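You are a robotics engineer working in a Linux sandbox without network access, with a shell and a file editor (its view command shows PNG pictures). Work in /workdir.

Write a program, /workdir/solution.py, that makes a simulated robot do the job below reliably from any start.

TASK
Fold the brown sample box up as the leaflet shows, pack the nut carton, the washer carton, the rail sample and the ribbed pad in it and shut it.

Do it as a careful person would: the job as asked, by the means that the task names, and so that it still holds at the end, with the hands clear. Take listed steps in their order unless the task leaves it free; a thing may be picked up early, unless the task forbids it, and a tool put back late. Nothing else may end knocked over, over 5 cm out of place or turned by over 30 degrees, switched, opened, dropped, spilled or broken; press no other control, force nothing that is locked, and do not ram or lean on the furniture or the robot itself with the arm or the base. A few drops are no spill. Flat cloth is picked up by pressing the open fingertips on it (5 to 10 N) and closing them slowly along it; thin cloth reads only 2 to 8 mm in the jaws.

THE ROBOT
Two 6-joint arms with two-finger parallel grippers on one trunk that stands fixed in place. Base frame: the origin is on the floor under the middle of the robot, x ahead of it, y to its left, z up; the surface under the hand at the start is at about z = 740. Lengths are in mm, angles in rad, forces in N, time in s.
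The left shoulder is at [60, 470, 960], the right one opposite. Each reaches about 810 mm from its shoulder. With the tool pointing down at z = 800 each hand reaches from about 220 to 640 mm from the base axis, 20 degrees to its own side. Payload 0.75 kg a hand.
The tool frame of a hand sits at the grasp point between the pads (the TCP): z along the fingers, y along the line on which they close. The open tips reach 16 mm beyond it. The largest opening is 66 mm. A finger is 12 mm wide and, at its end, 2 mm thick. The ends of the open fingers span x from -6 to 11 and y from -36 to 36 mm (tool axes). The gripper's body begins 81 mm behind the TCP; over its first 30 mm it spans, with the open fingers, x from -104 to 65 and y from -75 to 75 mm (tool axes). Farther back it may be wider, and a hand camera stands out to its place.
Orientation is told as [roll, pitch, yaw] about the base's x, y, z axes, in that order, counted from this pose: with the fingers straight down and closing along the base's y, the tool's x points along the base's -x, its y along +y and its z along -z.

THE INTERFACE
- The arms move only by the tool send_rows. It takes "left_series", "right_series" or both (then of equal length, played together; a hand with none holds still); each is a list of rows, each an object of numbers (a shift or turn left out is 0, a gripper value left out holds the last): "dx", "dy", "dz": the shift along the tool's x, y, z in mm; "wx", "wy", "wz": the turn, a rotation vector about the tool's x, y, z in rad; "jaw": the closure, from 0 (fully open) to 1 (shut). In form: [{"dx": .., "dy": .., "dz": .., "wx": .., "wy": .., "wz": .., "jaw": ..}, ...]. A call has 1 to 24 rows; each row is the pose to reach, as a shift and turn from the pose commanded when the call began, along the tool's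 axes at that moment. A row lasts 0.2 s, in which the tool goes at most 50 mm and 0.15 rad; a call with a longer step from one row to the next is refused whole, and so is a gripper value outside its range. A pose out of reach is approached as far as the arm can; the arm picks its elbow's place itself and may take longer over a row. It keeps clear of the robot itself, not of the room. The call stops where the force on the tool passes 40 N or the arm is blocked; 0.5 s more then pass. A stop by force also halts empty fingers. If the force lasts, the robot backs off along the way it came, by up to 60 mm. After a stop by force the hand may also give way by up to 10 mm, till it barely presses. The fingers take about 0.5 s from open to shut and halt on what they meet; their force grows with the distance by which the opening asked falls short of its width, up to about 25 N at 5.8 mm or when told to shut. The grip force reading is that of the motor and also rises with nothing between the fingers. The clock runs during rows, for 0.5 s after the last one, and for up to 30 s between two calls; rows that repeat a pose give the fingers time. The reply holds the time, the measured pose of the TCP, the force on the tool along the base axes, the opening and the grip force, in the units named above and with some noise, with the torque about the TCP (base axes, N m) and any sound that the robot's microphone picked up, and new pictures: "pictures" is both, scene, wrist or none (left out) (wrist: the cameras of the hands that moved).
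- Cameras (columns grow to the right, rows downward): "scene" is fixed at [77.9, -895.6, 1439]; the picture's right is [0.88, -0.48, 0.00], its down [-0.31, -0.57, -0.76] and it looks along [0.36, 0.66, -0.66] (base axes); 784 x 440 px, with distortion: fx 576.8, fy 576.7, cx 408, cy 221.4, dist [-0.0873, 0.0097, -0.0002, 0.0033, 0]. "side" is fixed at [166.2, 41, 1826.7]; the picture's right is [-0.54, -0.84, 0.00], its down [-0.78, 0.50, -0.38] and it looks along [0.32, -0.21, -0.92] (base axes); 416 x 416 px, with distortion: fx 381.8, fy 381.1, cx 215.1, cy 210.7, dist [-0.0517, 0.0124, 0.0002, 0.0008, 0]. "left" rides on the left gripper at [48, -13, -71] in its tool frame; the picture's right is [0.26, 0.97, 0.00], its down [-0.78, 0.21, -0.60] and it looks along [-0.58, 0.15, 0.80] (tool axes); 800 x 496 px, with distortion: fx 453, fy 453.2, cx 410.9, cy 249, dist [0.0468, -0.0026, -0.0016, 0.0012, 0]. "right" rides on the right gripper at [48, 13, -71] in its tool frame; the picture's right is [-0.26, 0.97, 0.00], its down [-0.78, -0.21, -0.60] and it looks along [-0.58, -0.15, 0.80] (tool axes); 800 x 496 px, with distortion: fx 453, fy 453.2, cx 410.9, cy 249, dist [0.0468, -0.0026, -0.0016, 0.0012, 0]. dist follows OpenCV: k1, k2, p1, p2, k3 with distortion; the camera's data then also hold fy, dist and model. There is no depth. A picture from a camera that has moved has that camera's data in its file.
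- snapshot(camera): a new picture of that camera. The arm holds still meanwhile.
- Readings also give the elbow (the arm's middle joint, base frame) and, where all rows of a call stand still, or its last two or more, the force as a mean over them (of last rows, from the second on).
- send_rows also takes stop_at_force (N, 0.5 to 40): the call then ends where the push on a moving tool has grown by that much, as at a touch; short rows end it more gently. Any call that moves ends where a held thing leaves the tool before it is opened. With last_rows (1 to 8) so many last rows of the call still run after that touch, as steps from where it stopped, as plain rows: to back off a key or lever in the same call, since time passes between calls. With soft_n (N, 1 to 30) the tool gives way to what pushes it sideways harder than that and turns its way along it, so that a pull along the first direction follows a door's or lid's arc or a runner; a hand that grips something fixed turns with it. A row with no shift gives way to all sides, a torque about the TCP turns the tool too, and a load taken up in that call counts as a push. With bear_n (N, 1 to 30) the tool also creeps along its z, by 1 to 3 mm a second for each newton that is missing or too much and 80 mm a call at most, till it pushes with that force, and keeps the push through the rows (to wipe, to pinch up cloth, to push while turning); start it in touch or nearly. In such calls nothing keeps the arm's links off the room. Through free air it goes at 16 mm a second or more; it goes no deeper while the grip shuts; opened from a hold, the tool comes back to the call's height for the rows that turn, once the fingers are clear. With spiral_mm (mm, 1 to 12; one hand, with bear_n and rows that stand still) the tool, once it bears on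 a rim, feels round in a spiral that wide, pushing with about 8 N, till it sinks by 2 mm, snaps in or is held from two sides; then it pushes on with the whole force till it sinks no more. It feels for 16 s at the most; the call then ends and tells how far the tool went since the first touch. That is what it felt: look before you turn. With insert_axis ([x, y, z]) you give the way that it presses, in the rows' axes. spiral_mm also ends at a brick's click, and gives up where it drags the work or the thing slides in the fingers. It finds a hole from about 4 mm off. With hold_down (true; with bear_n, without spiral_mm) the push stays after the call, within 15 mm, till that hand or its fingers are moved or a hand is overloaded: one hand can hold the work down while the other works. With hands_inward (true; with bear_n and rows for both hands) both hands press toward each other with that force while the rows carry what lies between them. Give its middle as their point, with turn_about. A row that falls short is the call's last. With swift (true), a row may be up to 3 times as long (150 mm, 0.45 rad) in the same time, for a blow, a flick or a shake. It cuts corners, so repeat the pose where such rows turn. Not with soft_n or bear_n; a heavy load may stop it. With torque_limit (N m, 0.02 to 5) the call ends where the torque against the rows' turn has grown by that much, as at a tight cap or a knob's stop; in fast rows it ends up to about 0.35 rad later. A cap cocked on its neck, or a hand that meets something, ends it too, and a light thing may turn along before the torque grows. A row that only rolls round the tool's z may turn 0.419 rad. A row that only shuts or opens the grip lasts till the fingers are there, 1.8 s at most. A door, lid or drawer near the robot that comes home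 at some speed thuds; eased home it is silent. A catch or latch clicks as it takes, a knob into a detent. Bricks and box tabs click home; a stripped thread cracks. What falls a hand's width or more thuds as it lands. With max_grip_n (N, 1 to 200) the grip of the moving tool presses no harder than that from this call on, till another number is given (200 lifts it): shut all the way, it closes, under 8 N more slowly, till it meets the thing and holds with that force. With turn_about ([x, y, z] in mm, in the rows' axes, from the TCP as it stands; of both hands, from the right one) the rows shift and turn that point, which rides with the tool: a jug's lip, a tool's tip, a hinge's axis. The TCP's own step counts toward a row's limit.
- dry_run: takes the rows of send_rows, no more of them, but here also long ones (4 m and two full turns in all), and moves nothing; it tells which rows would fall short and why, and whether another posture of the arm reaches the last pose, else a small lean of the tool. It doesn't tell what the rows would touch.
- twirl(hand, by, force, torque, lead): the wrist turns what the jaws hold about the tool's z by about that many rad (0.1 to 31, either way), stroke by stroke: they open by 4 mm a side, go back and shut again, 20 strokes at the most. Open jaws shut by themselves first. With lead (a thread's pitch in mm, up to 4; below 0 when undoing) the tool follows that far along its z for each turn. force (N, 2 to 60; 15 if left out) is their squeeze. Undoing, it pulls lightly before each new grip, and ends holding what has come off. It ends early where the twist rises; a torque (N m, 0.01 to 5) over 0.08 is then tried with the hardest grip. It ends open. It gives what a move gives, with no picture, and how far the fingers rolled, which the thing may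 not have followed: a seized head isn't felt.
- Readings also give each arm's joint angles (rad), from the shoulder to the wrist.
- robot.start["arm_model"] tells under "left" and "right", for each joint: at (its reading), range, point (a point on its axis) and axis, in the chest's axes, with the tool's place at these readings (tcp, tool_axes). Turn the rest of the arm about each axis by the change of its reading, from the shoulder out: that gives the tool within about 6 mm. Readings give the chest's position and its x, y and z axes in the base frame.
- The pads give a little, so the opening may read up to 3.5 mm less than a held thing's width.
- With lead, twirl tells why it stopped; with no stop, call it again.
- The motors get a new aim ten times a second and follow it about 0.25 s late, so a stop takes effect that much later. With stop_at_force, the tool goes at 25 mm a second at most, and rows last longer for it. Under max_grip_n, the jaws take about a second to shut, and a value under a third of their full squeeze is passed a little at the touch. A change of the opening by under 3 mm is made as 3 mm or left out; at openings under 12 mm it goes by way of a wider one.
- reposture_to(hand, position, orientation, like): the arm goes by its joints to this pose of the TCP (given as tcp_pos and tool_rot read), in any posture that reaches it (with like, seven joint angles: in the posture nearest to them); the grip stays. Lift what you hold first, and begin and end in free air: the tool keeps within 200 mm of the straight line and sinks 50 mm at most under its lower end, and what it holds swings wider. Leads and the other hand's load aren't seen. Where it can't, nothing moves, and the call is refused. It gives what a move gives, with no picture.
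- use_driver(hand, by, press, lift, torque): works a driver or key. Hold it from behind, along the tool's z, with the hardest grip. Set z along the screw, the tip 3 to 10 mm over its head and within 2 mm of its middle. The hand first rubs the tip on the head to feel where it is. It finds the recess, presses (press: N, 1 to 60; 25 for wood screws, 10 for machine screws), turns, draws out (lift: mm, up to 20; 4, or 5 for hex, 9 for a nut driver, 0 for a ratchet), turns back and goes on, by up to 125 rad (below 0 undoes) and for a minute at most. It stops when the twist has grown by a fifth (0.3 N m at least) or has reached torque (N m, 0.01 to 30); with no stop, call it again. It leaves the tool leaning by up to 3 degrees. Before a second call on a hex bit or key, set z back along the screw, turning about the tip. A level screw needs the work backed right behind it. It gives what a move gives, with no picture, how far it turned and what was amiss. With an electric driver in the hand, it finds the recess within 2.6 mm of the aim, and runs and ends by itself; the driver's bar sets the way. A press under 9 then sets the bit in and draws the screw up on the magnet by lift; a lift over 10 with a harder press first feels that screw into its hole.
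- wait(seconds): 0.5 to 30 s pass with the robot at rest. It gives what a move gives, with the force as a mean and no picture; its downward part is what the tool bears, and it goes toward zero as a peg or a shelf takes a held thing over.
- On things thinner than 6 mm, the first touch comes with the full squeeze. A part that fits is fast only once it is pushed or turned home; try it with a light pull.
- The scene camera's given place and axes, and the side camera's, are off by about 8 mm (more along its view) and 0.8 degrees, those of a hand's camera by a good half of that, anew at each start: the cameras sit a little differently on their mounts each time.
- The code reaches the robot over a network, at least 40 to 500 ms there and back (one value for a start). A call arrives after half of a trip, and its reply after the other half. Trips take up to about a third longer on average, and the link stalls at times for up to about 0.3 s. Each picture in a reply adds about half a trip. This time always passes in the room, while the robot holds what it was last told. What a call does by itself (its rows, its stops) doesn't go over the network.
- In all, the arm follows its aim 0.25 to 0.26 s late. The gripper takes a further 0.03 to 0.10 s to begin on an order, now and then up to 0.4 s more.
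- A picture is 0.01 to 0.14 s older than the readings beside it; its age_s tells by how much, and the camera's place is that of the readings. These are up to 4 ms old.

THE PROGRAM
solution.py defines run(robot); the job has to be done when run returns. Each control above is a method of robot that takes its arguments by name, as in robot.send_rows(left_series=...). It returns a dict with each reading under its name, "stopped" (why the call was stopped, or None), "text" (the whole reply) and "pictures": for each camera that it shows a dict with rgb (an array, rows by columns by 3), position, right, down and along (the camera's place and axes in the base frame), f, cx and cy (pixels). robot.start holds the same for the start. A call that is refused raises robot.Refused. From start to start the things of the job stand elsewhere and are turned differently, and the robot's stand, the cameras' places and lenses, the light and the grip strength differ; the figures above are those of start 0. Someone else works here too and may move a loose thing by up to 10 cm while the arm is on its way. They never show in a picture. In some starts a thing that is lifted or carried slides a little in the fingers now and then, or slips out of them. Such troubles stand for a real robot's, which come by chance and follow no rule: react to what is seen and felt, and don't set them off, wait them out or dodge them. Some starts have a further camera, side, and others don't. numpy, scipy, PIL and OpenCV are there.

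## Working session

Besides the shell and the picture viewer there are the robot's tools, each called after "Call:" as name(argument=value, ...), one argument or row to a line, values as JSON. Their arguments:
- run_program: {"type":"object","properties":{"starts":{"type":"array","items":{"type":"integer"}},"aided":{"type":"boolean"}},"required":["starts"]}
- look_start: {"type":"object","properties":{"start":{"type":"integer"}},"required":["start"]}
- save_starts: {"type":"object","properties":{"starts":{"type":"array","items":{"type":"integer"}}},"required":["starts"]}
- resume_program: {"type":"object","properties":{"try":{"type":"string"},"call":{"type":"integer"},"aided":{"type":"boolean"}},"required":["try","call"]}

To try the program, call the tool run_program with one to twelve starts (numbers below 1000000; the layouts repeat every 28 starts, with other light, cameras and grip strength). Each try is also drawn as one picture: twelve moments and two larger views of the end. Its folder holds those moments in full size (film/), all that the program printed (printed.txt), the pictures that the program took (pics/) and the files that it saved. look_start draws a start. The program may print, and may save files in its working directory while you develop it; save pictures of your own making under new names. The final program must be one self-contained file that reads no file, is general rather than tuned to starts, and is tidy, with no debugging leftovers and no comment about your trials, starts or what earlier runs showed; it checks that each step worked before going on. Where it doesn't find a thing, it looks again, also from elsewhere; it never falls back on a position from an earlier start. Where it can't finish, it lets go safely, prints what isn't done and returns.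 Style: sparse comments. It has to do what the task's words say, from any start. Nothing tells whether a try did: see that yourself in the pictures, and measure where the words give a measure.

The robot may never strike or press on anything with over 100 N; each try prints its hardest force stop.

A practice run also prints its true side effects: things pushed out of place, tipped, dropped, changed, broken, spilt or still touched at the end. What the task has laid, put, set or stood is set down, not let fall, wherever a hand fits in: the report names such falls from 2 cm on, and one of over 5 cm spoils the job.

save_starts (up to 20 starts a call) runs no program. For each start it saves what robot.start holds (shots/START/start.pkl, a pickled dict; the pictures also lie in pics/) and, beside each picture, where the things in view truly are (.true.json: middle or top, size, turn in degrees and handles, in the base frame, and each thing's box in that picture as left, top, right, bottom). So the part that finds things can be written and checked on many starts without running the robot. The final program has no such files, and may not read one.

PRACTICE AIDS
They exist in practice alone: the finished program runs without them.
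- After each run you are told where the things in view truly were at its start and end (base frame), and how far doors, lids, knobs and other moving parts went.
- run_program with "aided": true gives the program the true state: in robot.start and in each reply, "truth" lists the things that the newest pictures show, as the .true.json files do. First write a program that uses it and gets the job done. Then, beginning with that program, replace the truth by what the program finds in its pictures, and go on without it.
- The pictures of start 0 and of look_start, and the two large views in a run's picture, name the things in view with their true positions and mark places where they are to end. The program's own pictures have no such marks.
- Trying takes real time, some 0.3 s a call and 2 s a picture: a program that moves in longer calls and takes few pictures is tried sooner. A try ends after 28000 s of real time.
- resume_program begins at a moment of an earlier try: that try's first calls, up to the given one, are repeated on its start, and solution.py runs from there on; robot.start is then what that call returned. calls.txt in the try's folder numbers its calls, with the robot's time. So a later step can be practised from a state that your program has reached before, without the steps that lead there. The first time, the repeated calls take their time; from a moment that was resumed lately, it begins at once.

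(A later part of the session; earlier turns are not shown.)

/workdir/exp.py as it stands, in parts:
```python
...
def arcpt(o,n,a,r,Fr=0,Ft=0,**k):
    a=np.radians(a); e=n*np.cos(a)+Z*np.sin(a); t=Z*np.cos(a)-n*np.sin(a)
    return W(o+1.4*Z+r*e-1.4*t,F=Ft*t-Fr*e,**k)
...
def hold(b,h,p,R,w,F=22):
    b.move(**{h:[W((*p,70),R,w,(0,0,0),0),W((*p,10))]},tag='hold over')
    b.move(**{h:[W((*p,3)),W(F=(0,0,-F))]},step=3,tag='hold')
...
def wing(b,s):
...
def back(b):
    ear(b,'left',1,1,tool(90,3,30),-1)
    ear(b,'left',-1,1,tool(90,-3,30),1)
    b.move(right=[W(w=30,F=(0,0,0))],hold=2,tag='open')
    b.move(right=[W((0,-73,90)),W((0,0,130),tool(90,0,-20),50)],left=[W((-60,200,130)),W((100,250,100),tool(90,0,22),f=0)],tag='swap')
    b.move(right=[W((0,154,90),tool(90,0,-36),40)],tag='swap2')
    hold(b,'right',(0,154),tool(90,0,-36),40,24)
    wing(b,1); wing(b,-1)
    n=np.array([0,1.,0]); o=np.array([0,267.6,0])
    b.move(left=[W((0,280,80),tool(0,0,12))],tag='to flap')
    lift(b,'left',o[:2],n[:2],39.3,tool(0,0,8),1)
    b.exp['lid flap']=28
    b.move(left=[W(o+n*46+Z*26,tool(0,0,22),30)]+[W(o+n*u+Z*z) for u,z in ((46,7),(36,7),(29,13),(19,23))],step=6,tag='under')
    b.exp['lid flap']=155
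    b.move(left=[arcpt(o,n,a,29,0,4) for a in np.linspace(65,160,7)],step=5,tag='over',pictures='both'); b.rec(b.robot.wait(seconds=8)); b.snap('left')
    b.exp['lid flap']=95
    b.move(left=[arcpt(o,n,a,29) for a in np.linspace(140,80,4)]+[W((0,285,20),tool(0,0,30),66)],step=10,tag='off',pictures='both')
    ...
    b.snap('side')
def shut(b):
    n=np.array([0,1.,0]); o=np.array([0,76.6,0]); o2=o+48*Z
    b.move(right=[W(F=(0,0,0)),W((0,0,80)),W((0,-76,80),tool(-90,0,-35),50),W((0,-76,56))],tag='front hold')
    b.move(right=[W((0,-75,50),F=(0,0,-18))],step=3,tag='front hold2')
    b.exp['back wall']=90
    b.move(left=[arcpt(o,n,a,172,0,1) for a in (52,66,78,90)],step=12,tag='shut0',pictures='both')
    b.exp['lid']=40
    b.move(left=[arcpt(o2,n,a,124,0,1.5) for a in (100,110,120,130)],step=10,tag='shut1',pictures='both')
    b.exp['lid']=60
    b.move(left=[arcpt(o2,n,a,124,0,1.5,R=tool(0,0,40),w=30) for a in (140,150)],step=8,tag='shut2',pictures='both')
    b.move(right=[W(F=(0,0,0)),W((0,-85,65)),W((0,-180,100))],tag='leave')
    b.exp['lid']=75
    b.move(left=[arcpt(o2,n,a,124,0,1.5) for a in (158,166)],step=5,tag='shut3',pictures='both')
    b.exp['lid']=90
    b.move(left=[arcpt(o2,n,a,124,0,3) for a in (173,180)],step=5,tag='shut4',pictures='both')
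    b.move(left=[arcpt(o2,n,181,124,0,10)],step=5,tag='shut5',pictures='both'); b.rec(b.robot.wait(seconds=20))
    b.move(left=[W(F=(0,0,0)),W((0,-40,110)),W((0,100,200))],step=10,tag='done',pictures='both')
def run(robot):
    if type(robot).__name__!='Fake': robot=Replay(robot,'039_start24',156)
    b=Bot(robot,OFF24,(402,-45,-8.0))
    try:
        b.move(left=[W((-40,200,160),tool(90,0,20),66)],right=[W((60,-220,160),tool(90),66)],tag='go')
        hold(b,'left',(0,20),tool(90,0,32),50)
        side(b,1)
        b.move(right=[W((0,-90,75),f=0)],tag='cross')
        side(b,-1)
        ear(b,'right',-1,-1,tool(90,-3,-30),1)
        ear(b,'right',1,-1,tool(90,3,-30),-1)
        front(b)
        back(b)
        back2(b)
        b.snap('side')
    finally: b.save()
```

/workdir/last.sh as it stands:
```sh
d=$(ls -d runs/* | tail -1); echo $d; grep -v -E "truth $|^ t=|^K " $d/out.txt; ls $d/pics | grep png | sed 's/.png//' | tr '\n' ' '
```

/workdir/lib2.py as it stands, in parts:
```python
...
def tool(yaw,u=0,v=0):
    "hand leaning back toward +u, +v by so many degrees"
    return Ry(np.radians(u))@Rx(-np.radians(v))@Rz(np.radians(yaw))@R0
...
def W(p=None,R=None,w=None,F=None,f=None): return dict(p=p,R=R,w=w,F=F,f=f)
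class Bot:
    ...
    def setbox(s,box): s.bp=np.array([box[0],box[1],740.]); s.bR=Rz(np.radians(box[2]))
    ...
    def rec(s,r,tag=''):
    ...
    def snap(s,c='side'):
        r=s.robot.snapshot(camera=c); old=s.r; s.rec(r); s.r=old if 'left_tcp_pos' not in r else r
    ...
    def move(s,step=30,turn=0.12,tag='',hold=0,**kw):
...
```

View /workdir/v/m.png

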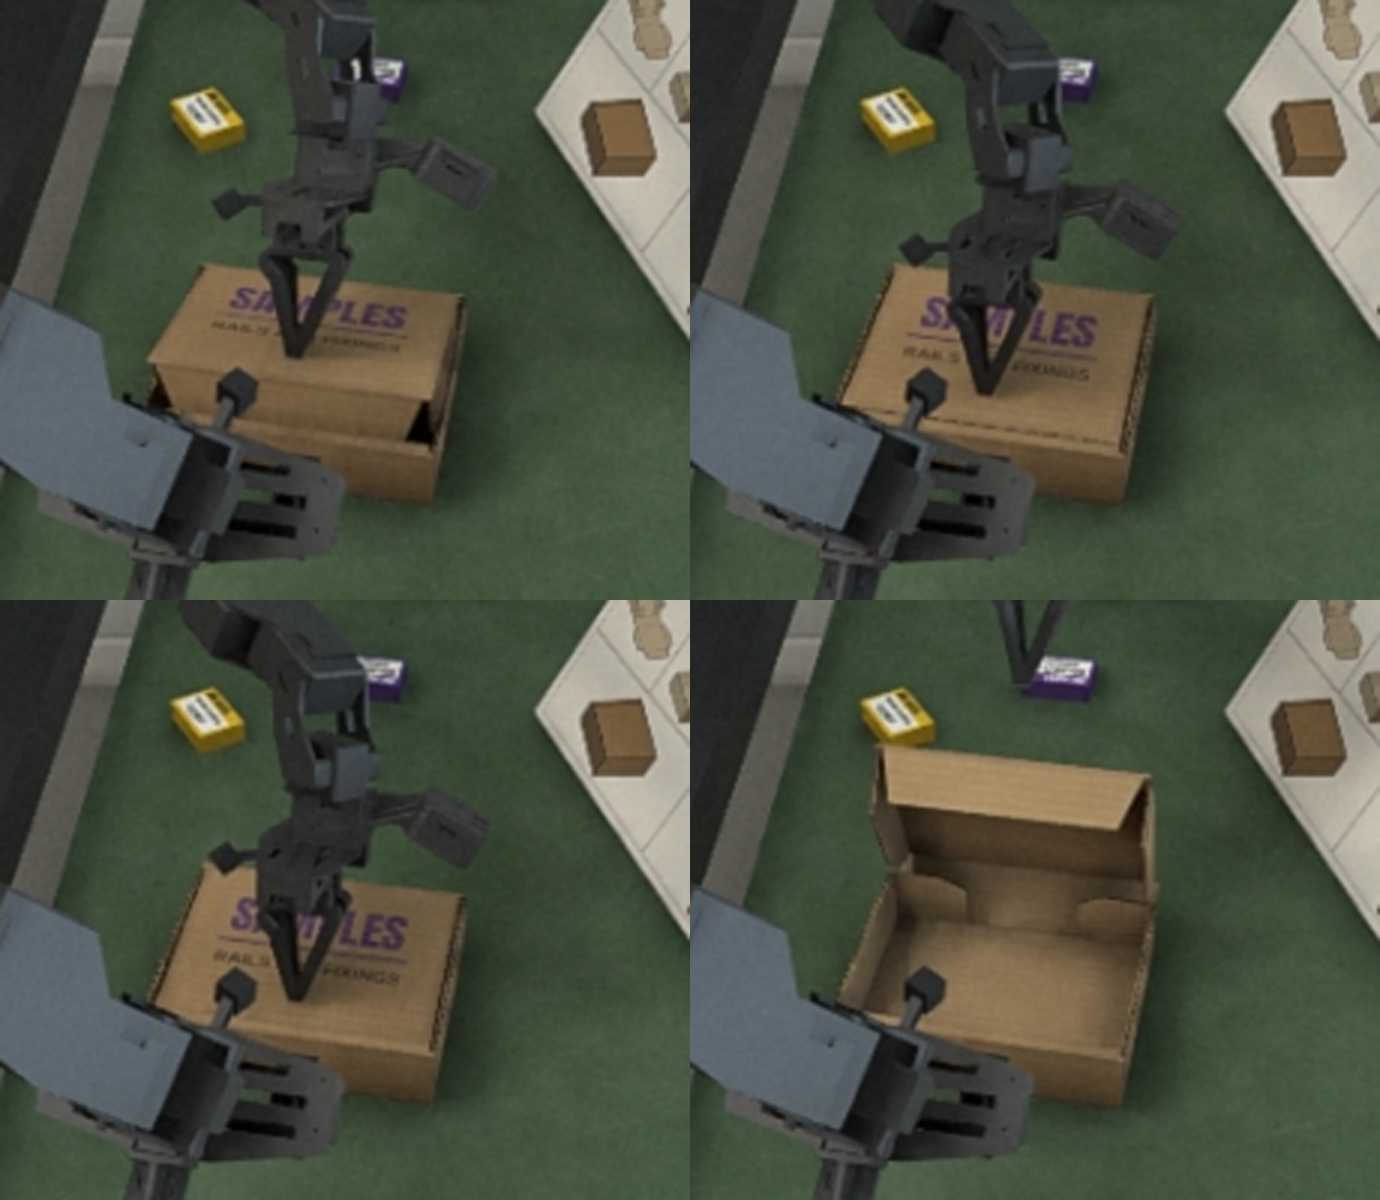

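```bash
cd /workdir; python3 - <<'E'
s=open('/workdir/exp.py').read()
i=s.index("    b.exp['lid flap']=155"); j=s.index("def shut(b):")
s=s[:i]+'''    b.exp['lid flap']=115
    b.move(left=[arcpt(o,n,a,29,0,3) for a in np.linspace(65,115,5)],step=5,tag='over',pictures='both')
    b.exp['lid flap']=65
    b.move(left=[arcpt(o,n,a,29) for a in np.linspace(100,45,4)]+[W((0,305,25),tool(0,0,30),66)],step=10,tag='off',pictures='both')
dv=lambda x:np.array([0,np.cos(np.radians(x)),np.sin(np.radians(x))])
def lidpt(b,a,c,r=118,F=1):
    b.exp.update({'back wall':a,'lid':c}); n=np.array([0,1.,0]); o=n*76.6+48*dv(a)
    w=arcpt(o,n,a+c,143 if a+c<45 else r,0,F)
    if a+c<45: w['p']=w['p']-(143-r)*dv(45)
    return w
def flappt(b,c,t,F,r=22):
    b.exp.update({'lid':c,'lid flap':t}); n=np.array([0,1.,0])
    return arcpt(n*76.6+48*Z+143.1*dv(90+c),n,90+c+t,r,0,F)
def back2(b):
    b.setbox((404.5,-41,-8))
    b.move(left=[W((0,300,80)),W((-100,250,100),tool(90,0,22),f=0)],tag='again')
    wing(b,-1)
    b.move(left=[W((0,320,90),tool(0,0,38),f=1)],tag='to lid')
    b.move(right=[W(F=(0,0,0)),W((0,154,100)),W((0,0,130),tool(90,0,-15)),W((0,-10,130),tool(-90,0,-15))],tag='swap3')
    hold(b,'right',(0,-15),tool(-90,0,-15),50,24)
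    n=np.array([0,1.,0]); o=np.array([0,124.5,0])
    b.move(left=[W((0,300,50)),W((0,280,10)),W((0,276,0)),W(F=(0,0,-2))],step=8,tag='down')
    b.move(left=[W((0,269,0),F=(0,-8,-1))],right=[W(F=(0,4,-24))],step=3,tag='push',pictures='wrist')
    b.exp['lid']=25
    b.move(left=[arcpt(o,n,a,144,p,1,R=tool(0,0,38+a*.3)) for a,p in ((2,8),(8,8),(16,7),(24,6),(32,5))],step=7,tag='raise',pictures='both')
    b.exp['lid']=12
    b.move(left=[W((0,275,70),F=(0,0,0)),W((0,285,30),tool(0,0,45)),W((0,270,5)),W((0,248,8))],right=[W(F=(0,0,-24))],step=8,tag='under',pictures='both')
    b.move(left=[lidpt(b,a,c,120) for a,c in ((15,16),(30,16),(45,16),(60,16))],step=10,tag='raise60',pictures='both')
    b.move(left=[lidpt(b,a,c,120) for a,c in ((75,16),(85,17),(90,18))],step=10,tag='raise90',pictures='both')
    b.move(left=[lidpt(b,a,c,120,0) for a,c in ((75,10),(60,0))]+[W((0,235,195))],step=12,tag='release',pictures='both')
    b.exp['back wall']=45
    b.move(left=[W((0,260,190),tool(90,0,55),50,f=0),W((0,225,110))],step=12,tag='release2',pictures='both')
    b.move(right=[W(F=(0,0,0)),W((0,-15,80)),W((0,-70,80),tool(-90,0,-35),60),W((0,-70,56))],tag='front hold')
    b.move(right=[W((0,-70,51),F=(0,0,-12))],step=3,tag='front hold2',pictures='both')
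    P=lambda a,c:dict(lidpt(b,a,c,122),R=tool(90,0,55-max(0,c-10)*.4))
    b.move(left=[P(a,c) for a,c in ((50,8),(70,10),(85,12),(90,30))],step=10,tag='shut30',pictures='both')
    b.move(left=[P(90,c) for c in (42,54)],step=8,tag='shut54',pictures='both')
    b.move(right=[W(F=(0,0,0)),W((0,-85,62)),W((0,-120,85),tool(-90,0,-45),50),W((0,-105,125))],tag='leave',pictures='both')
    b.move(left=[P(90,60)],step=8,tag='shut60',pictures='both')
    b.move(right=[flappt(b,60,55,0),flappt(b,61,70,1)],step=4,tag='catch',pictures='both')
    b.move(left=[W((0,0,130),F=(0,0,0)),W((0,95,80),tool(90,0,35)),W((0,95,36))],tag='behind',pictures='both')
    b.move(left=[W((0,80,36),F=(0,-2,0))],step=4,tag='behind2',pictures='both')
    for c,t,F in ((65,85,2),(69,98,3),(71,104,3.5),(75,104,3.5),(79,100,3.5)):
        b.move(right=[flappt(b,c,t,F)],left=[W(F=(0,-F-.5,0))],step=3,tag=f'tuck{c}',pictures='both')
    b.move(right=[W((0,-85,62),F=(0,0,0)),W((0,-85,100),tool(-90,0,-20)),W((0,-45,100))],left=[W(F=(0,-1,0))],step=10,tag='over lid',pictures='both')
    b.exp['lid']=90
    b.move(right=[W((0,-50,70)),W((0,-52,51),F=(0,0,-8))],step=4,tag='press',pictures='both'); b.rec(b.robot.wait(seconds=10))
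    b.move(right=[W(F=(0,0,0)),W((0,-60,110)),W((0,-150,150))],step=10,tag='up',pictures='both')
    b.move(left=[W((0,100,45),F=(0,0,0)),W((0,150,150))],step=10,tag='done',pictures='both')
    b.rec(b.robot.wait(seconds=30)); b.snap('side')
'''+s[j:]
s=s.replace("'039_start24',156","'037_start24',122")
open('/workdir/exp.py','w').write(s)
E
cat lib2.py exp.py > solution.py; python3 fake.py 24 catch tuck75 2>&1 | sed -n '/^to lid/,$p' | sed 's/r:rail.[a-z]* back ear=[0-9]*//g'
```

```text
to lid  
swap3  
push l:finger+/lid flap=0 l:finger+/lid=1
raise l:finger+/lid flap=-1
under l:finger+/lid=4 l:finger+/lid flap=4
raise60 l:finger+/lid=-0
raise90 l:finger+/lid=0 LR:finger-/fore=15
release l:rail/lid flap=4 LR:finger-/fore=21
front hold2 r:finger+/wall top=0 r:finger-/wall top=0 r:finger+/front wall=2 r:finger-/front wall=2 r:finger+/inner wall=2 r:finger-/inner wall=2
shut30 l:finger-/lid=1 l:finger+/lid=1
shut54 l:finger+/lid=2 l:finger-/lid=2
shut60 l:finger-/lid=2 l:finger+/lid=2
catch r:finger+/lid flap=2 r:finger-/lid flap=2
behind2 l:finger-/back wall=-1 l:finger+/back wall=-1 l:finger+/lid=2 l:finger-/lid=2
tuck65 r:finger-/lid flap=0 r:finger+/lid flap=0
tuck69 r:finger-/lid flap=-1 r:finger+/lid flap=-1
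tuck71 r:finger+/lid flap=-1 r:finger-/lid flap=-1
tuck75 r:finger-/lid flap=-1 r:finger+/lid flap=-1 r:finger+/lid=4 r:finger-/lid=4
tuck79 r:finger-/lid flap=-1 r:finger+/lid flap=-1 r:finger-/lid=4 r:finger+/lid=4
press r:finger+/lid=0 r:finger-/lid=0
```

Call:
resume_program(
  try="037_start24",
  call=122,
  aided=true,
)

```text
start 24: the program ran to its end; ended at 594 s after 50 calls; force stops 0; side effects: none; picture: runs/041_start24/film.png
truly, at the start (base frame, mm): brown sample box middle [402.0, -45.0, 741.0], turned -8.0 degrees; nut carton middle [432.0, 356.0, 749.0], turned 172.0 degrees; brown sample box inside top [402.0, -43.0, 743.0], turned -8.0 degrees; washer carton middle [293.0, 285.0, 749.0], turned -59.0 degrees; rail sample middle [441.0, -330.0, 750.0], turned -111.0 degrees; ribbed pad middle [659.0, -319.0, 749.0], turned 154.0 degrees; brown sample box left front ear middle [268.0, -130.0, 741.0], turned to -0.0 degrees (shut 90.0, open 0.0); brown sample box front wall middle [388.0, -145.0, 741.0], turned to -0.0 degrees (shut 90.0, open 0.0); brown sample box wall top middle [384.0, -172.0, 741.0], turned to -0.0 degrees (shut 90.0, open 0.0); brown sample box inner wall middle [381.0, -198.0, 741.0], turned to 0.0 degrees (shut 90.0, open 0.0); brown sample box left side middle [282.0, -28.0, 741.0], turned to 0.0 degrees (shut 90.0, open 0.0); brown sample box left back ear middle [296.0, 71.0, 741.0], turned to 0.0 degrees (shut 90.0, open 0.0); brown sample box right front ear middle [507.0, -162.0, 741.0], turned to -0.0 degrees (shut 90.0, open 0.0); brown sample box left lid wing middle [319.0, 168.0, 741.0], turned to 0.0 degrees (shut 90.0, open 0.0); brown sample box right side middle [521.0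, -61.0, 741.0], turned to 0.0 degrees (shut 90.0, open 0.0); brown sample box back wall middle [415.0, 55.0, 741.0], turned to -0.0 degrees (shut 90.0, open 0.0)
truly, at the end (base frame, mm): brown sample box middle [388.0, -87.0, 741.0], turned -9.0 degrees; nut carton middle [432.0, 356.0, 749.0], turned 172.0 degrees; brown sample box inside top [388.0, -85.0, 743.0], turned -9.0 degrees; washer carton middle [293.0, 285.0, 749.0], turned -59.0 degrees; rail sample middle [441.0, -330.0, 750.0], turned -111.0 degrees; ribbed pad middle [659.0, -319.0, 749.0], turned 154.0 degrees; brown sample box lid flap middle [406.0, 30.0, 931.0], turned to 62.0 degrees (shut 90.0, open 0.0); brown sample box lid middle [407.0, 32.0, 848.0], turned to 30.8 degrees (shut 90.0, open 0.0); brown sample box wall top middle [376.0, -160.0, 790.0], turned to 86.0 degrees (shut 90.0, open 0.0); brown sample box right lid wing middle [495.0, 1.0, 854.0], turned to 89.4 degrees (shut 90.0, open 0.0); brown sample box front wall middle [376.0, -163.0, 766.0], turned to 89.4 degrees (shut 90.0, open 0.0); brown sample box inner wall middle [377.0, -156.0, 766.0], turned to 93.2 degrees (shut 90.0, open 0.0); brown sample box left lid wing middle [314.0, 30.0, 854.0], turned to 92.1 degrees (shut 90.0, open 0.0); brown sample box right front ear middle [443.0, -170.0, 766.0], turned to 89.6 degrees (shut 90.0, open 0.0); brown sample box back wall middle [402.0, 4.0, 760.0], turned to 48.9 degrees (shut 90.0, open 0.0); brown sample box right side middle [483.0, -102.0, 766.0], turned to 89.0 degrees (shut 90.0, open 0.0)
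truly, parts that move: brown sample box left front ear turns from 90 (shut) to 0 (open) degrees: -0 at the start, -27.9 to 153.7 on the way, 89.6 at the end; brown sample box front wall turns from 90 (shut) to 0 (open) degrees: -0 at the start, -0 to 90.7 on the way, 89.4 at the end; brown sample box wall top turns from 90 (shut) to 0 (open) degrees: -0 at the start, -0 to 98.6 on the way, 86 at the end; brown sample box inner wall turns from 90 (shut) to 0 (open) degrees: 0 at the start, 0 to 110.6 on the way, 93.2 at the end; brown sample box left side turns from 90 (shut) to 0 (open) degrees: 0 at the start, 0 to 146.5 on the way, 89 at the end; brown sample box left back ear turns from 90 (shut) to 0 (open) degrees: 0 at the start, -27.9 to 166.2 on the way, 98.8 at the end; brown sample box right front ear turns from 90 (shut) to 0 (open) degrees: -0 at the start, -24.9 to 144.5 on the way, 89.6 at the end; brown sample box left lid wing turns from 90 (shut) to 0 (open) degrees: 0 at the start, 0 to 155.1 on the way, 92.1 at the end
```

```bash
cd /workdir; sh last.sh | sed -n '/^under t=402/,$p' | cut -c1-220
```

```text
under t=402.5 l at [ -0.1 288.7  22.1] lag [-0.   2.2 -0.9] 0.3deg F [ 1.  2. -9.] w 29.8
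      truth lid flap=58
over t=405.6 l at [ -0.2 258.7  27.1] lag [-0.1  2.1 -1. ] 0.9deg F [-8.  8.  4.] w 30.0
      truth lid flap=120
off t=407.9 l at [  0.9 303.5  26.4] lag [ 0.7 -1.2  1.6] 0.7deg F [10. -3. -6.] w 65.6
      truth lid flap=62
again t=412.4 l at [-98.7 250.6 103.6] lag [1.3 0.6 3.7] 1.0deg F [ 9. -2. -4.] w 65.6
near t=414.3 l at [-138.4  195.7   10.4] lag [-1.   0.6  0.5] 0.4deg F [-0.  1.  3.] w 65.6
down t=416.1 l at [-133.9  194.5    0. ] lag [ 1.5 -0.8  0.6] 1.1deg F [-2.  1.  4.] w 65.6
push t=417.6 l at [-132.1  195.5   -0.3] lag [-0.5  0.7 -0.1] 0.5deg F [-18.   4.   7.] w 66.0
push t=417.6 r at [ -3.4 150.5   4.2] lag [-1.4  0.8  1.2] 1.1deg F [12. 13. 22.] w 38.8
lift t=420.0 l at [-126.1  195.8   18.1] lag [ 1.3  1.  -0.4] 1.1deg F [-10.  -2.  -7.] w 66.0
      truth box [404.0, -42.0, 742.0] -8.0 tilt 0, left lid wing=34
lift t=422.6 l at [-109.2  198.    33.8] lag [ 3.7  2.9 -0.3] 1.5deg F [-5. -1. -7.] w 66.0
      truth left lid wing=68
back t=424.4 l at [-136.1  195.6   32.6] lag [2.2 0.6 3.8] 1.0deg F [ 7. -3. -7.] w 65.6
back t=424.4 r at [ -2.9 150.3   4.2] lag [-1.   0.6  1.2] 1.2deg F [-3. -2. 23.] w 39.4
      truth left lid wing=32
under t=428.4 l at [-115.2  216.5   23.1] lag [-4.2 -2.1  0.2] 1.1deg F [-1.  0. -7.] w 66.0
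      truth left lid wing=57
over t=431.9 l at [-67.1 216.5  15.8] lag [-0.9 -1.6  0.9] 0.4deg F [-8.  2.  7.] w 65.8
      truth left lid wing=153
      truth left lid wing=155
off t=444.4 l at [-103.1  218.3   68.1] lag [0.7 0.4 3.4] 0.9deg F [ 7. -4. -6.] w 65.6
      truth left lid wing=92
to lid t=448.8 l at [ -1.4 318.4  89.1] lag [-1.5 -1.3 -0.7] 0.6deg F [-8. -0.  2.] w 65.6
      truth box [404.0, -41.0, 741.0] -8.0 tilt 0
swap3 t=459.4 r at [ -0.2 -10.6 130.5] lag [-0.2 -0.6  0.5] 0.4deg F [ 9. 12. -2.] w 39.8
hold over t=461.1 r at [ -0.2 -14.9  10.4] lag [-0.2  0.1  0.4] 0.4deg F [1. 2. 3.] w 49.6
hold t=464.1 r at [  0.2 -15.4   3. ] lag [ 0.2 -0.4 -0. ] 0.5deg F [-4. -3. 22.] w 49.6
down t=467.9 l at [ -0.6 275.8   0.9] lag [-0.5  0.2  0.8] 0.5deg F [-10.   3.   8.] w 65.2
push t=469.2 l at [ -2.6 256.3   2. ] lag [ -2.5 -12.1   2.8] 1.7deg F [-4. 12.  5.] w 66.0
push t=469.2 r at [  0.1 -15.5   2.8] lag [ 0.1 -0.5 -0.2] 0.3deg F [ 4. -0. 27.] w 49.6
      truth lid=3
raise t=473.2 l at [ -9.7 230.4  76.7] lag [-10.1 -16.5   0.5] 2.0deg F [ 1. -0. -8.] w 65.6
      truth lid=12
under t=477.7 l at [  1.3 251.6   8.5] lag [1.4 3.8 0.4] 0.3deg F [-8.  3.  5.] w 65.6
under t=477.7 r at [  0.1 -15.6   3. ] lag [ 0.1 -0.6 -0. ] 0.4deg F [-4. -4. 23.] w 49.6
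      truth lid=1
raise60 t=483.3 l at [ -1.  132.1 158.3] lag [-1.   1.5 -0.7] 0.4deg F [-8.  6. -0.] w 65.6
      truth lid=11, back wall=63
raise90 t=486.6 l at [  0.1  43.6 163.5] lag [ 0.1  2.8 -0.7] 0.3deg F [-10.   8.   1.] w 65.6
      truth lid=16, back wall=91
release t=491.8 l at [ -1.7 235.8 196.7] lag [-1.8  1.2  1.9] 0.6deg F [10. -3. -3.] w 65.6
      truth back wall=38
release2 t=497.3 l at [ -0.1 229.8 110.8] lag [-0.1  4.8  0.9] 0.7deg F [-3.  6.  7.] w 50.4
      truth lid=2
front hold t=501.6 r at [ -0.5 -69.9  56.3] lag [-0.5  0.1  0.3] 0.4deg F [2. 1. 5.] w 60.4
      truth box [403.0, -48.0, 741.0] -8.0 tilt 0
front hold2 t=503.2 r at [ -2.  -72.3  49.1] lag [-2.  -2.3 -1.9] 0.5deg F [-2. -2. 15.] w 60.4
      truth box [402.0, -49.0, 741.0] -8.0 tilt 0, wall top=82, inner wall=97
      truth box [403.0, -50.0, 743.0] -8.0 tilt 1, wall top=85, inner wall=94, lid=20, left front ear=91, right front ear=91
shut30 t=509.9 l at [  1.2  20.7 155.3] lag [ 1.2  3.9 -0.4] 0.5deg F [-9.  9.  2.] w 50.6
      truth lid=23
shut54 t=512.8 l at [  0.6 -19.  122.1] lag [ 0.6  2.3 -0.2] 0.3deg F [-10.   9.   2.] w 50.6
      truth box [403.0, -50.0, 741.0] -8.0 tilt 0, lid=49, right front ear=90
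leave t=515.7 r at [  -0.5 -105.   127.7] lag [-0.5 -0.   2.7] 0.8deg F [ 0.  1. -6.] w 50.4
      truth box [402.0, -52.0, 741.0] -8.0 tilt 0, wall top=86, back wall=90, left front ear=90
shut60 t=517.2 l at [ -0.1 -27.5 111. ] lag [-0.1  0.9 -0.5] 0.4deg F [-11.  10.   2.] w 50.4
      truth lid=55
catch t=520.6 r at [  0.5 -68.2 105.4] lag [ 0.5 -2.1  0. ] 0.3deg F [-3. -7.  4.] w 50.4
      truth box [403.0, -45.0, 741.0] -9.0 tilt 0, lid flap=77, lid=58
behind t=523.4 l at [-0.1 96.6 36. ] lag [-0.1  1.6  0. ] 0.4deg F [ 0. -0.  4.] w 50.4
      truth box [402.0, -40.0, 741.0] -8.0 tilt 0, lid flap=71, right back ear=90, lid=59
behind2 t=525.3 l at [ 1.2 81.2 36.1] lag [1.2 1.2 0.2] 0.5deg F [-8.  9.  4.] w 50.4
      truth box [401.0, -43.0, 741.0] -8.0 tilt 0, lid flap=79, lid=58
tuck65 t=527.4 l at [ 1.1 80.8 35.9] lag [ 1.1  0.8 -0.1] 0.5deg F [-5.  6.  3.] w 50.4
tuck65 t=527.4 r at [ -0.  -65.3  93. ] lag [-0.  -0.   1.5] 0.4deg F [ 1. -1.  5.] w 50.4
      truth box [402.0, -44.0, 741.0] -8.0 tilt 0, lid flap=98
tuck69 t=529.6 l at [-9.4 68.5 36.2] lag [ -9.4 -11.5   0.2] 1.0deg F [-7.  4.  2.] w 50.4
tuck69 t=529.6 r at [ -5.7 -59.3  80.1] lag [-5.7  4.   0.6] 0.7deg F [-5. -5.  4.] w 50.4
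      truth box [388.0, -84.0, 741.0] -9.0 tilt 0, back wall=53, lid=31, right back ear=89
tuck71 t=531.1 l at [-9.2 66.7 37.6] lag [ -9.2 -13.3   1.7] 1.4deg F [-7.  4.  3.] w 50.4
tuck71 t=531.1 r at [ -6.6 -56.8  76. ] lag [-6.6  5.2  1.9] 0.8deg F [-5. -6.  4.] w 50.4
      truth box [388.0, -87.0, 741.0] -9.0 tilt 0
tuck75 t=533.0 l at [-9.1 66.6 37.5] lag [ -9.1 -13.4   1.6] 1.3deg F [-6.  4.  4.] w 50.4
tuck75 t=533.0 r at [ -6.9 -57.5  67. ] lag [-6.9  5.9  2.6] 1.1deg F [2. 1. 4.] w 50.4
tuck79 t=535.0 l at [-9.  66.6 37.5] lag [ -9.  -13.4   1.6] 1.3deg F [-6.  4.  3.] w 50.4
tuck79 t=535.0 r at [ -6.  -60.1  57.1] lag [-6.   5.6  2.4] 1.0deg F [2. 0. 4.] w 50.4
over lid t=538.3 l at [-2.8 74.8 35.8] lag [-2.8 -5.2 -0.2] 0.4deg F [-1.  1.  1.] w 50.4
over lid t=538.3 r at [ -1.7 -46.6  99.1] lag [-1.7 -1.6 -0.8] 0.2deg F [-6. -9. -0.] w 50.4
      truth back wall=50
press t=542.0 r at [ -4.  -58.   41.6] lag [-4.  -6.  -9.5] 1.3deg F [-2. -1.  2.] w 50.4
up t=557.7 r at [   0.3 -150.1  153. ] lag [ 0.3 -0.1  3. ] 0.8deg F [ 7.  7. -4.] w 50.4
      truth lid flap=62
done t=561.9 l at [ -2.5 150.9 151.8] lag [-2.5  0.9  1.8] 0.5deg F [ 8. -4. -3.] w 50.4
155_left 155_right 155_scene 156_left 156_right 156_scene 161_left 161_right 162_left 162_right 163_left 163_right 165_left 165_right 165_scene 167_left 168_left 168_right 168_scene 176_left 176_right 177_left 177_right 
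```

```bash
cd /workdir; python3 - <<'E'
import pickle
L=pickle.load(open('runs/041_start24/log.pkl','rb')); print([(i+1,l['tag']) for i,l in enumerate(L)][145:160])
s=open('/workdir/exp.py').read()
i=s.index("    b.move(right=[W(F=(0,0,0)),W((0,-15,80))"); j=s.index("def shut(b):")
s=s[:i]+'''    b.setbox((402.5,-49,-8))
    b.move(right=[W(F=(0,0,0)),W((0,-15,80)),W((0,-70,80),tool(-90,0,-35),60),W((0,-70,56))],tag='front hold')
    b.move(right=[W((0,-70,51),F=(0,0,-12))],step=3,tag='front hold2',pictures='both')
    P=lambda a,c,r:dict(lidpt(b,a,c,r),R=tool(90,0,55-max(0,c-10)*.15))
    b.move(left=[P(*x) for x in ((50,8,122),(70,10,122),(85,12,110),(90,30,85))],step=10,tag='shut30',pictures='both')
    b.move(left=[P(90,42,70),P(90,54,60)],step=6,tag='shut54',pictures='both')
    b.move(right=[W(F=(0,0,0)),W((0,-85,62)),W((0,-130,95)),W((0,-130,150),tool(0,0,-10),42,f=1)],tag='leave',pictures='both')
    b.move(left=[P(90,58,60)],step=8,tag='shut60',pictures='both')
    b.move(right=[vee(b,50,62,0),vee(b,60,62,0)],step=6,tag='catch',pictures='both')
    b.move(left=[W((0,40,100),F=(0,0,0)),W((0,100,70),tool(90,0,35)),W((0,100,38))],tag='behind',pictures='both')
    b.move(left=[W((0,81,38),F=(0,-1,0))],step=4,tag='behind2',pictures='both')
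    for c,t,F in ((63,80,1),(66,95,2),(70,105,2.5),(75,105,2.5),(79,102,2.5)):
        b.move(right=[vee(b,c,t,F)],left=[W(F=(0,-F-.5,0))],step=3,turn=.07,tag=f'tuck{c}',pictures='both')
    b.move(right=[W((0,-44,74),tool(0,0,-12),48,(0,0,-1))],left=[W(F=(0,-1,0))],step=10,tag='over lid',pictures='both')
    b.exp.update({'lid':90,'lid flap':90})
    b.move(right=[W((0,-46,51),F=(0,0,-5))],step=4,tag='press',pictures='both'); b.rec(b.robot.wait(seconds=10))
    b.move(right=[W(F=(0,0,0)),W((0,-60,110)),W((0,-150,150))],step=10,tag='up',pictures='both')
    b.move(left=[W((0,100,45),F=(0,0,0)),W((0,150,150))],step=10,tag='done',pictures='both')
    b.rec(b.robot.wait(seconds=30)); b.snap('side')
def vee(b,c,t,F):
    up=lidpt(b,90,c,123)['p']; lo=flappt(b,c,t,0,24)['p']; d=up-lo
    return W(up,tool(0,0,-np.degrees(np.arctan2(d[2],d[1]))),np.linalg.norm(d),(0,F,-.5),1)
'''+s[j:]
s=s.replace("'037_start24',122","'041_start24',154")
open('/workdir/exp.py','w').write(s)
E
cat lib2.py exp.py > solution.py; python3 fake.py 24 catch tuck75 2>&1 | sed -n '/^front hold/,$p' | sed 's/r:rail.[a-z]* back ear=[0-9]*//g'
```

```text
[(146, 'raise60'), (147, 'raise90'), (148, 'release'), (149, 'release2'), (150, 'front hold'), (151, 'front hold2'), (152, 'shut30'), (153, 'shut30'), (154, 'shut54'), (155, 'leave'), (156, 'shut60'), (157, 'catch'), (158, 'behind'), (159, 'behind2'), (160, 'tuck65')]
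front hold2 r:finger+/wall top=0 r:finger-/wall top=0 r:finger+/front wall=2 r:finger-/front wall=2 r:finger-/inner wall=2 r:finger+/inner wall=2
shut30 l:finger-/lid=1 l:finger+/lid=1
shut54 l:finger-/lid=2 l:finger+/lid=2
shut60 l:finger-/lid=2 l:finger+/lid=2
catch r:finger-/lid flap=0 r:finger+/lid=0 LR:stalk/rail=12
behind2 l:finger-/back wall=-1 l:finger+/back wall=-1 l:finger+/lid=2 l:finger-/lid=2
tuck63 r:finger-/lid flap=0 r:finger+/lid=0
tuck66 r:finger-/lid flap=0 r:finger+/lid=0
tuck70 r:finger-/lid flap=0 r:finger+/lid=0
tuck75 r:finger-/lid flap=-0 r:finger+/lid=0
tuck79 r:finger-/lid flap=-0 r:finger+/lid=0 r:finger-/wall top=2 r:finger-/inner wall=2
over lid r:finger+/lid=-0
press r:finger+/lid=0
```

```bash
cd /workdir; sed -i "s/'041_start24',154/'041_start24',149/" exp.py; cat lib2.py exp.py > solution.py
```

```text
(no output)
```

Call:
resume_program(
  try="041_start24",
  call=149,
  aided=true,
)

```text
start 24: the program ran to its end; ended at 597 s after 23 calls; force stops 0; side effects: none; picture: runs/042_start24/film.png
truly, at the start (base frame, mm): brown sample box middle [402.0, -45.0, 741.0], turned -8.0 degrees; nut carton middle [432.0, 356.0, 749.0], turned 172.0 degrees; brown sample box inside top [402.0, -43.0, 743.0], turned -8.0 degrees; washer carton middle [293.0, 285.0, 749.0], turned -59.0 degrees; rail sample middle [441.0, -330.0, 750.0], turned -111.0 degrees; ribbed pad middle [659.0, -319.0, 749.0], turned 154.0 degrees; brown sample box left front ear middle [268.0, -130.0, 741.0], turned to -0.0 degrees (shut 90.0, open 0.0); brown sample box front wall middle [388.0, -145.0, 741.0], turned to -0.0 degrees (shut 90.0, open 0.0); brown sample box wall top middle [384.0, -172.0, 741.0], turned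 to -0.0 degrees (shut 90.0, open 0.0); brown sample box inner wall middle [381.0, -198.0, 741.0], turned to 0.0 degrees (shut 90.0, open 0.0); brown sample box left side middle [282.0, -28.0, 741.0], turned to 0.0 degrees (shut 90.0, open 0.0); brown sample box left back ear middle [296.0, 71.0, 741.0], turned to 0.0 degrees (shut 90.0, open 0.0); brown sample box right front ear middle [507.0, -162.0, 741.0], turned to -0.0 degrees (shut 90.0, open 0.0); brown sample box left lid wing middle [319.0, 168.0, 741.0], turned to 0.0 degrees (shut 90.0, open 0.0); brown sample box right side middle [521.0, -61.0, 741.0], turned to 0.0 degrees (shut 90.0, open 0.0); brown sample box back wall middle [415.0, 55.0, 741.0], turned to -0.0 degrees (shut 90.0, open 0.0)
truly, at the end (base frame, mm): nut carton middle [432.0, 356.0, 749.0], turned 172.0 degrees; brown sample box inside top [400.0, -59.0, 743.0], turned -8.0 degrees; washer carton middle [293.0, 285.0, 749.0], turned -59.0 degrees; rail sample middle [441.0, -330.0, 750.0], turned -111.0 degrees; ribbed pad middle [659.0, -319.0, 749.0], turned 154.0 degrees; brown sample box wall top middle [390.0, -133.0, 790.0], turned to 80.4 degrees (shut 90.0, open 0.0); brown sample box front wall middle [390.0, -137.0, 766.0], turned to 89.5 degrees (shut 90.0, open 0.0); brown sample box inner wall middle [391.0, -130.0, 767.0], turned to 98.6 degrees (shut 90.0, open 0.0); brown sample box lid flap middle [391.0, -125.0, 766.0], turned to 85.8 degrees (shut 90.0, open 0.0); brown sample box back wall middle [411.0, 16.0, 766.0], turned to 87.5 degrees (shut 90.0, open 0.0); brown sample box left back ear middle [341.0, 22.0, 766.0], turned to 89.4 degrees (shut 90.0, open 0.0); brown sample box lid middle [401.0, -53.0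, 788.0], turned to 93.9 degrees (shut 90.0, open 0.0); brown sample box left lid wing middle [310.0, -44.0, 769.0], turned to 91.8 degrees (shut 90.0, open 0.0); brown sample box left side middle [304.0, -47.0, 766.0], turned to 89.5 degrees (shut 90.0, open 0.0); brown sample box right lid wing middle [492.0, -69.0, 769.0], turned to 89.3 degrees (shut 90.0, open 0.0); brown sample box right side middle [496.0, -74.0, 766.0], turned to 89.5 degrees (shut 90.0, open 0.0)
truly, parts that move: brown sample box left front ear turns from 90 (shut) to 0 (open) degrees: -0 at the start, -0 to -0 on the way, -0 at the end; brown sample box front wall turns from 90 (shut) to 0 (open) degrees: -0 at the start, -0 to 90.2 on the way, 89.5 at the end; brown sample box wall top turns from 90 (shut) to 0 (open) degrees: -0 at the start, -0 to 80.4 on the way, 80.4 at the end; brown sample box inner wall turns from 90 (shut) to 0 (open) degrees: 0 at the start, 0 to 99 on the way, 98.6 at the end; brown sample box left side turns from 90 (shut) to 0 (open) degrees: 0 at the start, 0 to 89.5 on the way, 89.5 at the end; brown sample box left back ear turns from 90 (shut) to 0 (open) degrees: 0 at the start, 0 to 99.2 on the way, 89.4 at the end; brown sample box right front ear turns from 90 (shut) to 0 (open) degrees: -0 at the start, -0 to -0 on the way, -0 at the end; brown sample box left lid wing turns from 90 (shut) to 0 (open) degrees: 0 at the start, 0 to 155.1 on the way, 91.8 at the end
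```

```bash
cd /workdir; sh last.sh | sed -n '/^front hold t=/,$p' | cut -c1-220
```

```text
front hold t=502.1 r at [  0.1 -70.8  56.1] lag [ 0.1 -0.8  0.1] 0.3deg F [1. 1. 3.] w 60.4
      truth box [403.0, -48.0, 741.0] -8.0 tilt 0
front hold2 t=503.6 r at [ -0.6 -72.8  50.6] lag [-0.6 -2.8 -0.4] 0.9deg F [-3. -3. 16.] w 60.4
shut30 t=509.4 l at [  1.9  39.7 124.3] lag [1.9 4.4 0.6] 0.4deg F [-8.  7.  4.] w 50.4
      truth box [404.0, -49.0, 742.0] -8.0 tilt 0, lid=26, back wall=91, right back ear=90
shut54 t=512.0 l at [ 0.1 29.1 88.8] lag [0.1 0.2 3. ] 0.7deg F [-7.  5.  4.] w 50.4
      truth box [404.0, -49.0, 741.0] -8.0 tilt 0, lid=49
leave t=517.8 r at [  -0.7 -130.9  153.4] lag [-0.6 -0.5  3.2] 0.8deg F [ 1.  1. -6.] w 41.2
      truth lid=50
shut60 t=519.2 l at [ 0.  26.7 84.8] lag [0.  0.2 2.4] 0.7deg F [-7.  6.  5.] w 50.4
      truth lid=54
      truth box [404.0, -48.0, 741.0] -8.0 tilt 0, lid=57
catch t=526.0 r at [ -0.7 -28.3 113.9] lag [-0.8  0.   1.6] 0.6deg F [ 9. 12. -0.] w 41.2
      truth lid=59
behind t=528.4 l at [  0.3 101.2  37.4] lag [ 0.3  1.2 -0.5] 0.5deg F [ 1. -0.  2.] w 50.4
      truth box [404.0, -49.0, 741.0] -8.0 tilt 0
behind2 t=530.5 l at [ 1.4 82.5 38.2] lag [1.4 1.5 0.2] 0.5deg F [-9.  7.  3.] w 50.4
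      truth box [404.0, -51.0, 741.0] -8.0 tilt 0, lid flap=64
tuck63 t=533.0 l at [ 1.2 81.7 38. ] lag [1.2 0.7 0. ] 0.5deg F [-6.  7.  3.] w 50.4
tuck63 t=533.0 r at [ -0.1 -33.4 108.8] lag [-0.  -0.5  2.3] 0.5deg F [ 7.  7. -3.] w 34.6
      truth lid flap=84, lid=62
tuck66 t=534.7 l at [ 1.1 81.3 37.9] lag [ 1.1  0.3 -0.1] 0.5deg F [-4.  6.  3.] w 50.4
tuck66 t=534.7 r at [ -0.4 -34.4 103.5] lag [-0.3  0.8  2.8] 0.4deg F [ 8.  5. -3.] w 32.0
      truth box [404.0, -52.0, 741.0] -8.0 tilt 0, lid flap=102, lid=64
tuck70 t=536.6 l at [ 1.1 80.4 38.3] lag [ 1.1 -0.6  0.4] 0.6deg F [-5.  7.  4.] w 50.4
tuck70 t=536.6 r at [ -0.3 -39.2  92.6] lag [-0.3 -0.7 -0.2] 0.1deg F [ 1. -3.  6.] w 29.2
      truth box [404.0, -53.0, 741.0] -8.0 tilt 0, lid flap=113, lid=70
tuck75 t=538.8 l at [ 1.2 80.4 38.1] lag [ 1.2 -0.6  0.2] 0.6deg F [-5.  6.  2.] w 50.4
tuck75 t=538.8 r at [ -0.1 -41.9  82.5] lag [-0.1 -0.1 -0. ] 0.3deg F [ 2. -2.  4.] w 29.2
      truth lid flap=114, lid=75
tuck79 t=540.7 l at [ 1.2 80.4 38. ] lag [ 1.2 -0.6  0.1] 0.6deg F [-4.  6.  3.] w 50.4
tuck79 t=540.7 r at [ -0.4 -43.8  73.8] lag [-0.4  0.3 -0.1] 0.1deg F [ 2. -1.  5.] w 29.2
      truth lid flap=112, lid=79
over lid t=542.8 l at [-1.7 78.7 37.6] lag [-1.7 -2.3 -0.4] 0.3deg F [-6.  4.  3.] w 50.4
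over lid t=542.8 r at [ -2.5 -42.6  74. ] lag [-2.4  1.2 -0.3] 0.6deg F [-6. -6.  3.] w 48.4
      truth box [400.0, -60.0, 741.0] -8.0 tilt 0, lid flap=92, back wall=87, lid=82, left back ear=92
press t=545.2 r at [ -2.1 -47.9  47. ] lag [-1.8 -2.1 -3.9] 0.6deg F [-1. -0.  6.] w 48.4
      truth lid flap=87, back wall=89, lid=93
up t=560.8 r at [  -1.1 -150.1  153.9] lag [-1.1 -0.1  3.7] 0.6deg F [ 7.  7. -2.] w 48.2
      truth back wall=88, left back ear=89, lid=94, wall top=80, lid flap=86
done t=565.0 l at [ -3.3 151.2 148.5] lag [-3.3  1.2 -1.5] 0.3deg F [ 2. -0. -7.] w 50.4
185_left 185_right 185_scene 187_right 187_scene 188_left 188_right 188_scene 189_left 189_right 189_scene 190_left 190_right 190_scene 191_left 191_scene 193_left 193_right 193_scene 194_left 194_right 194_scene 195_lef
```

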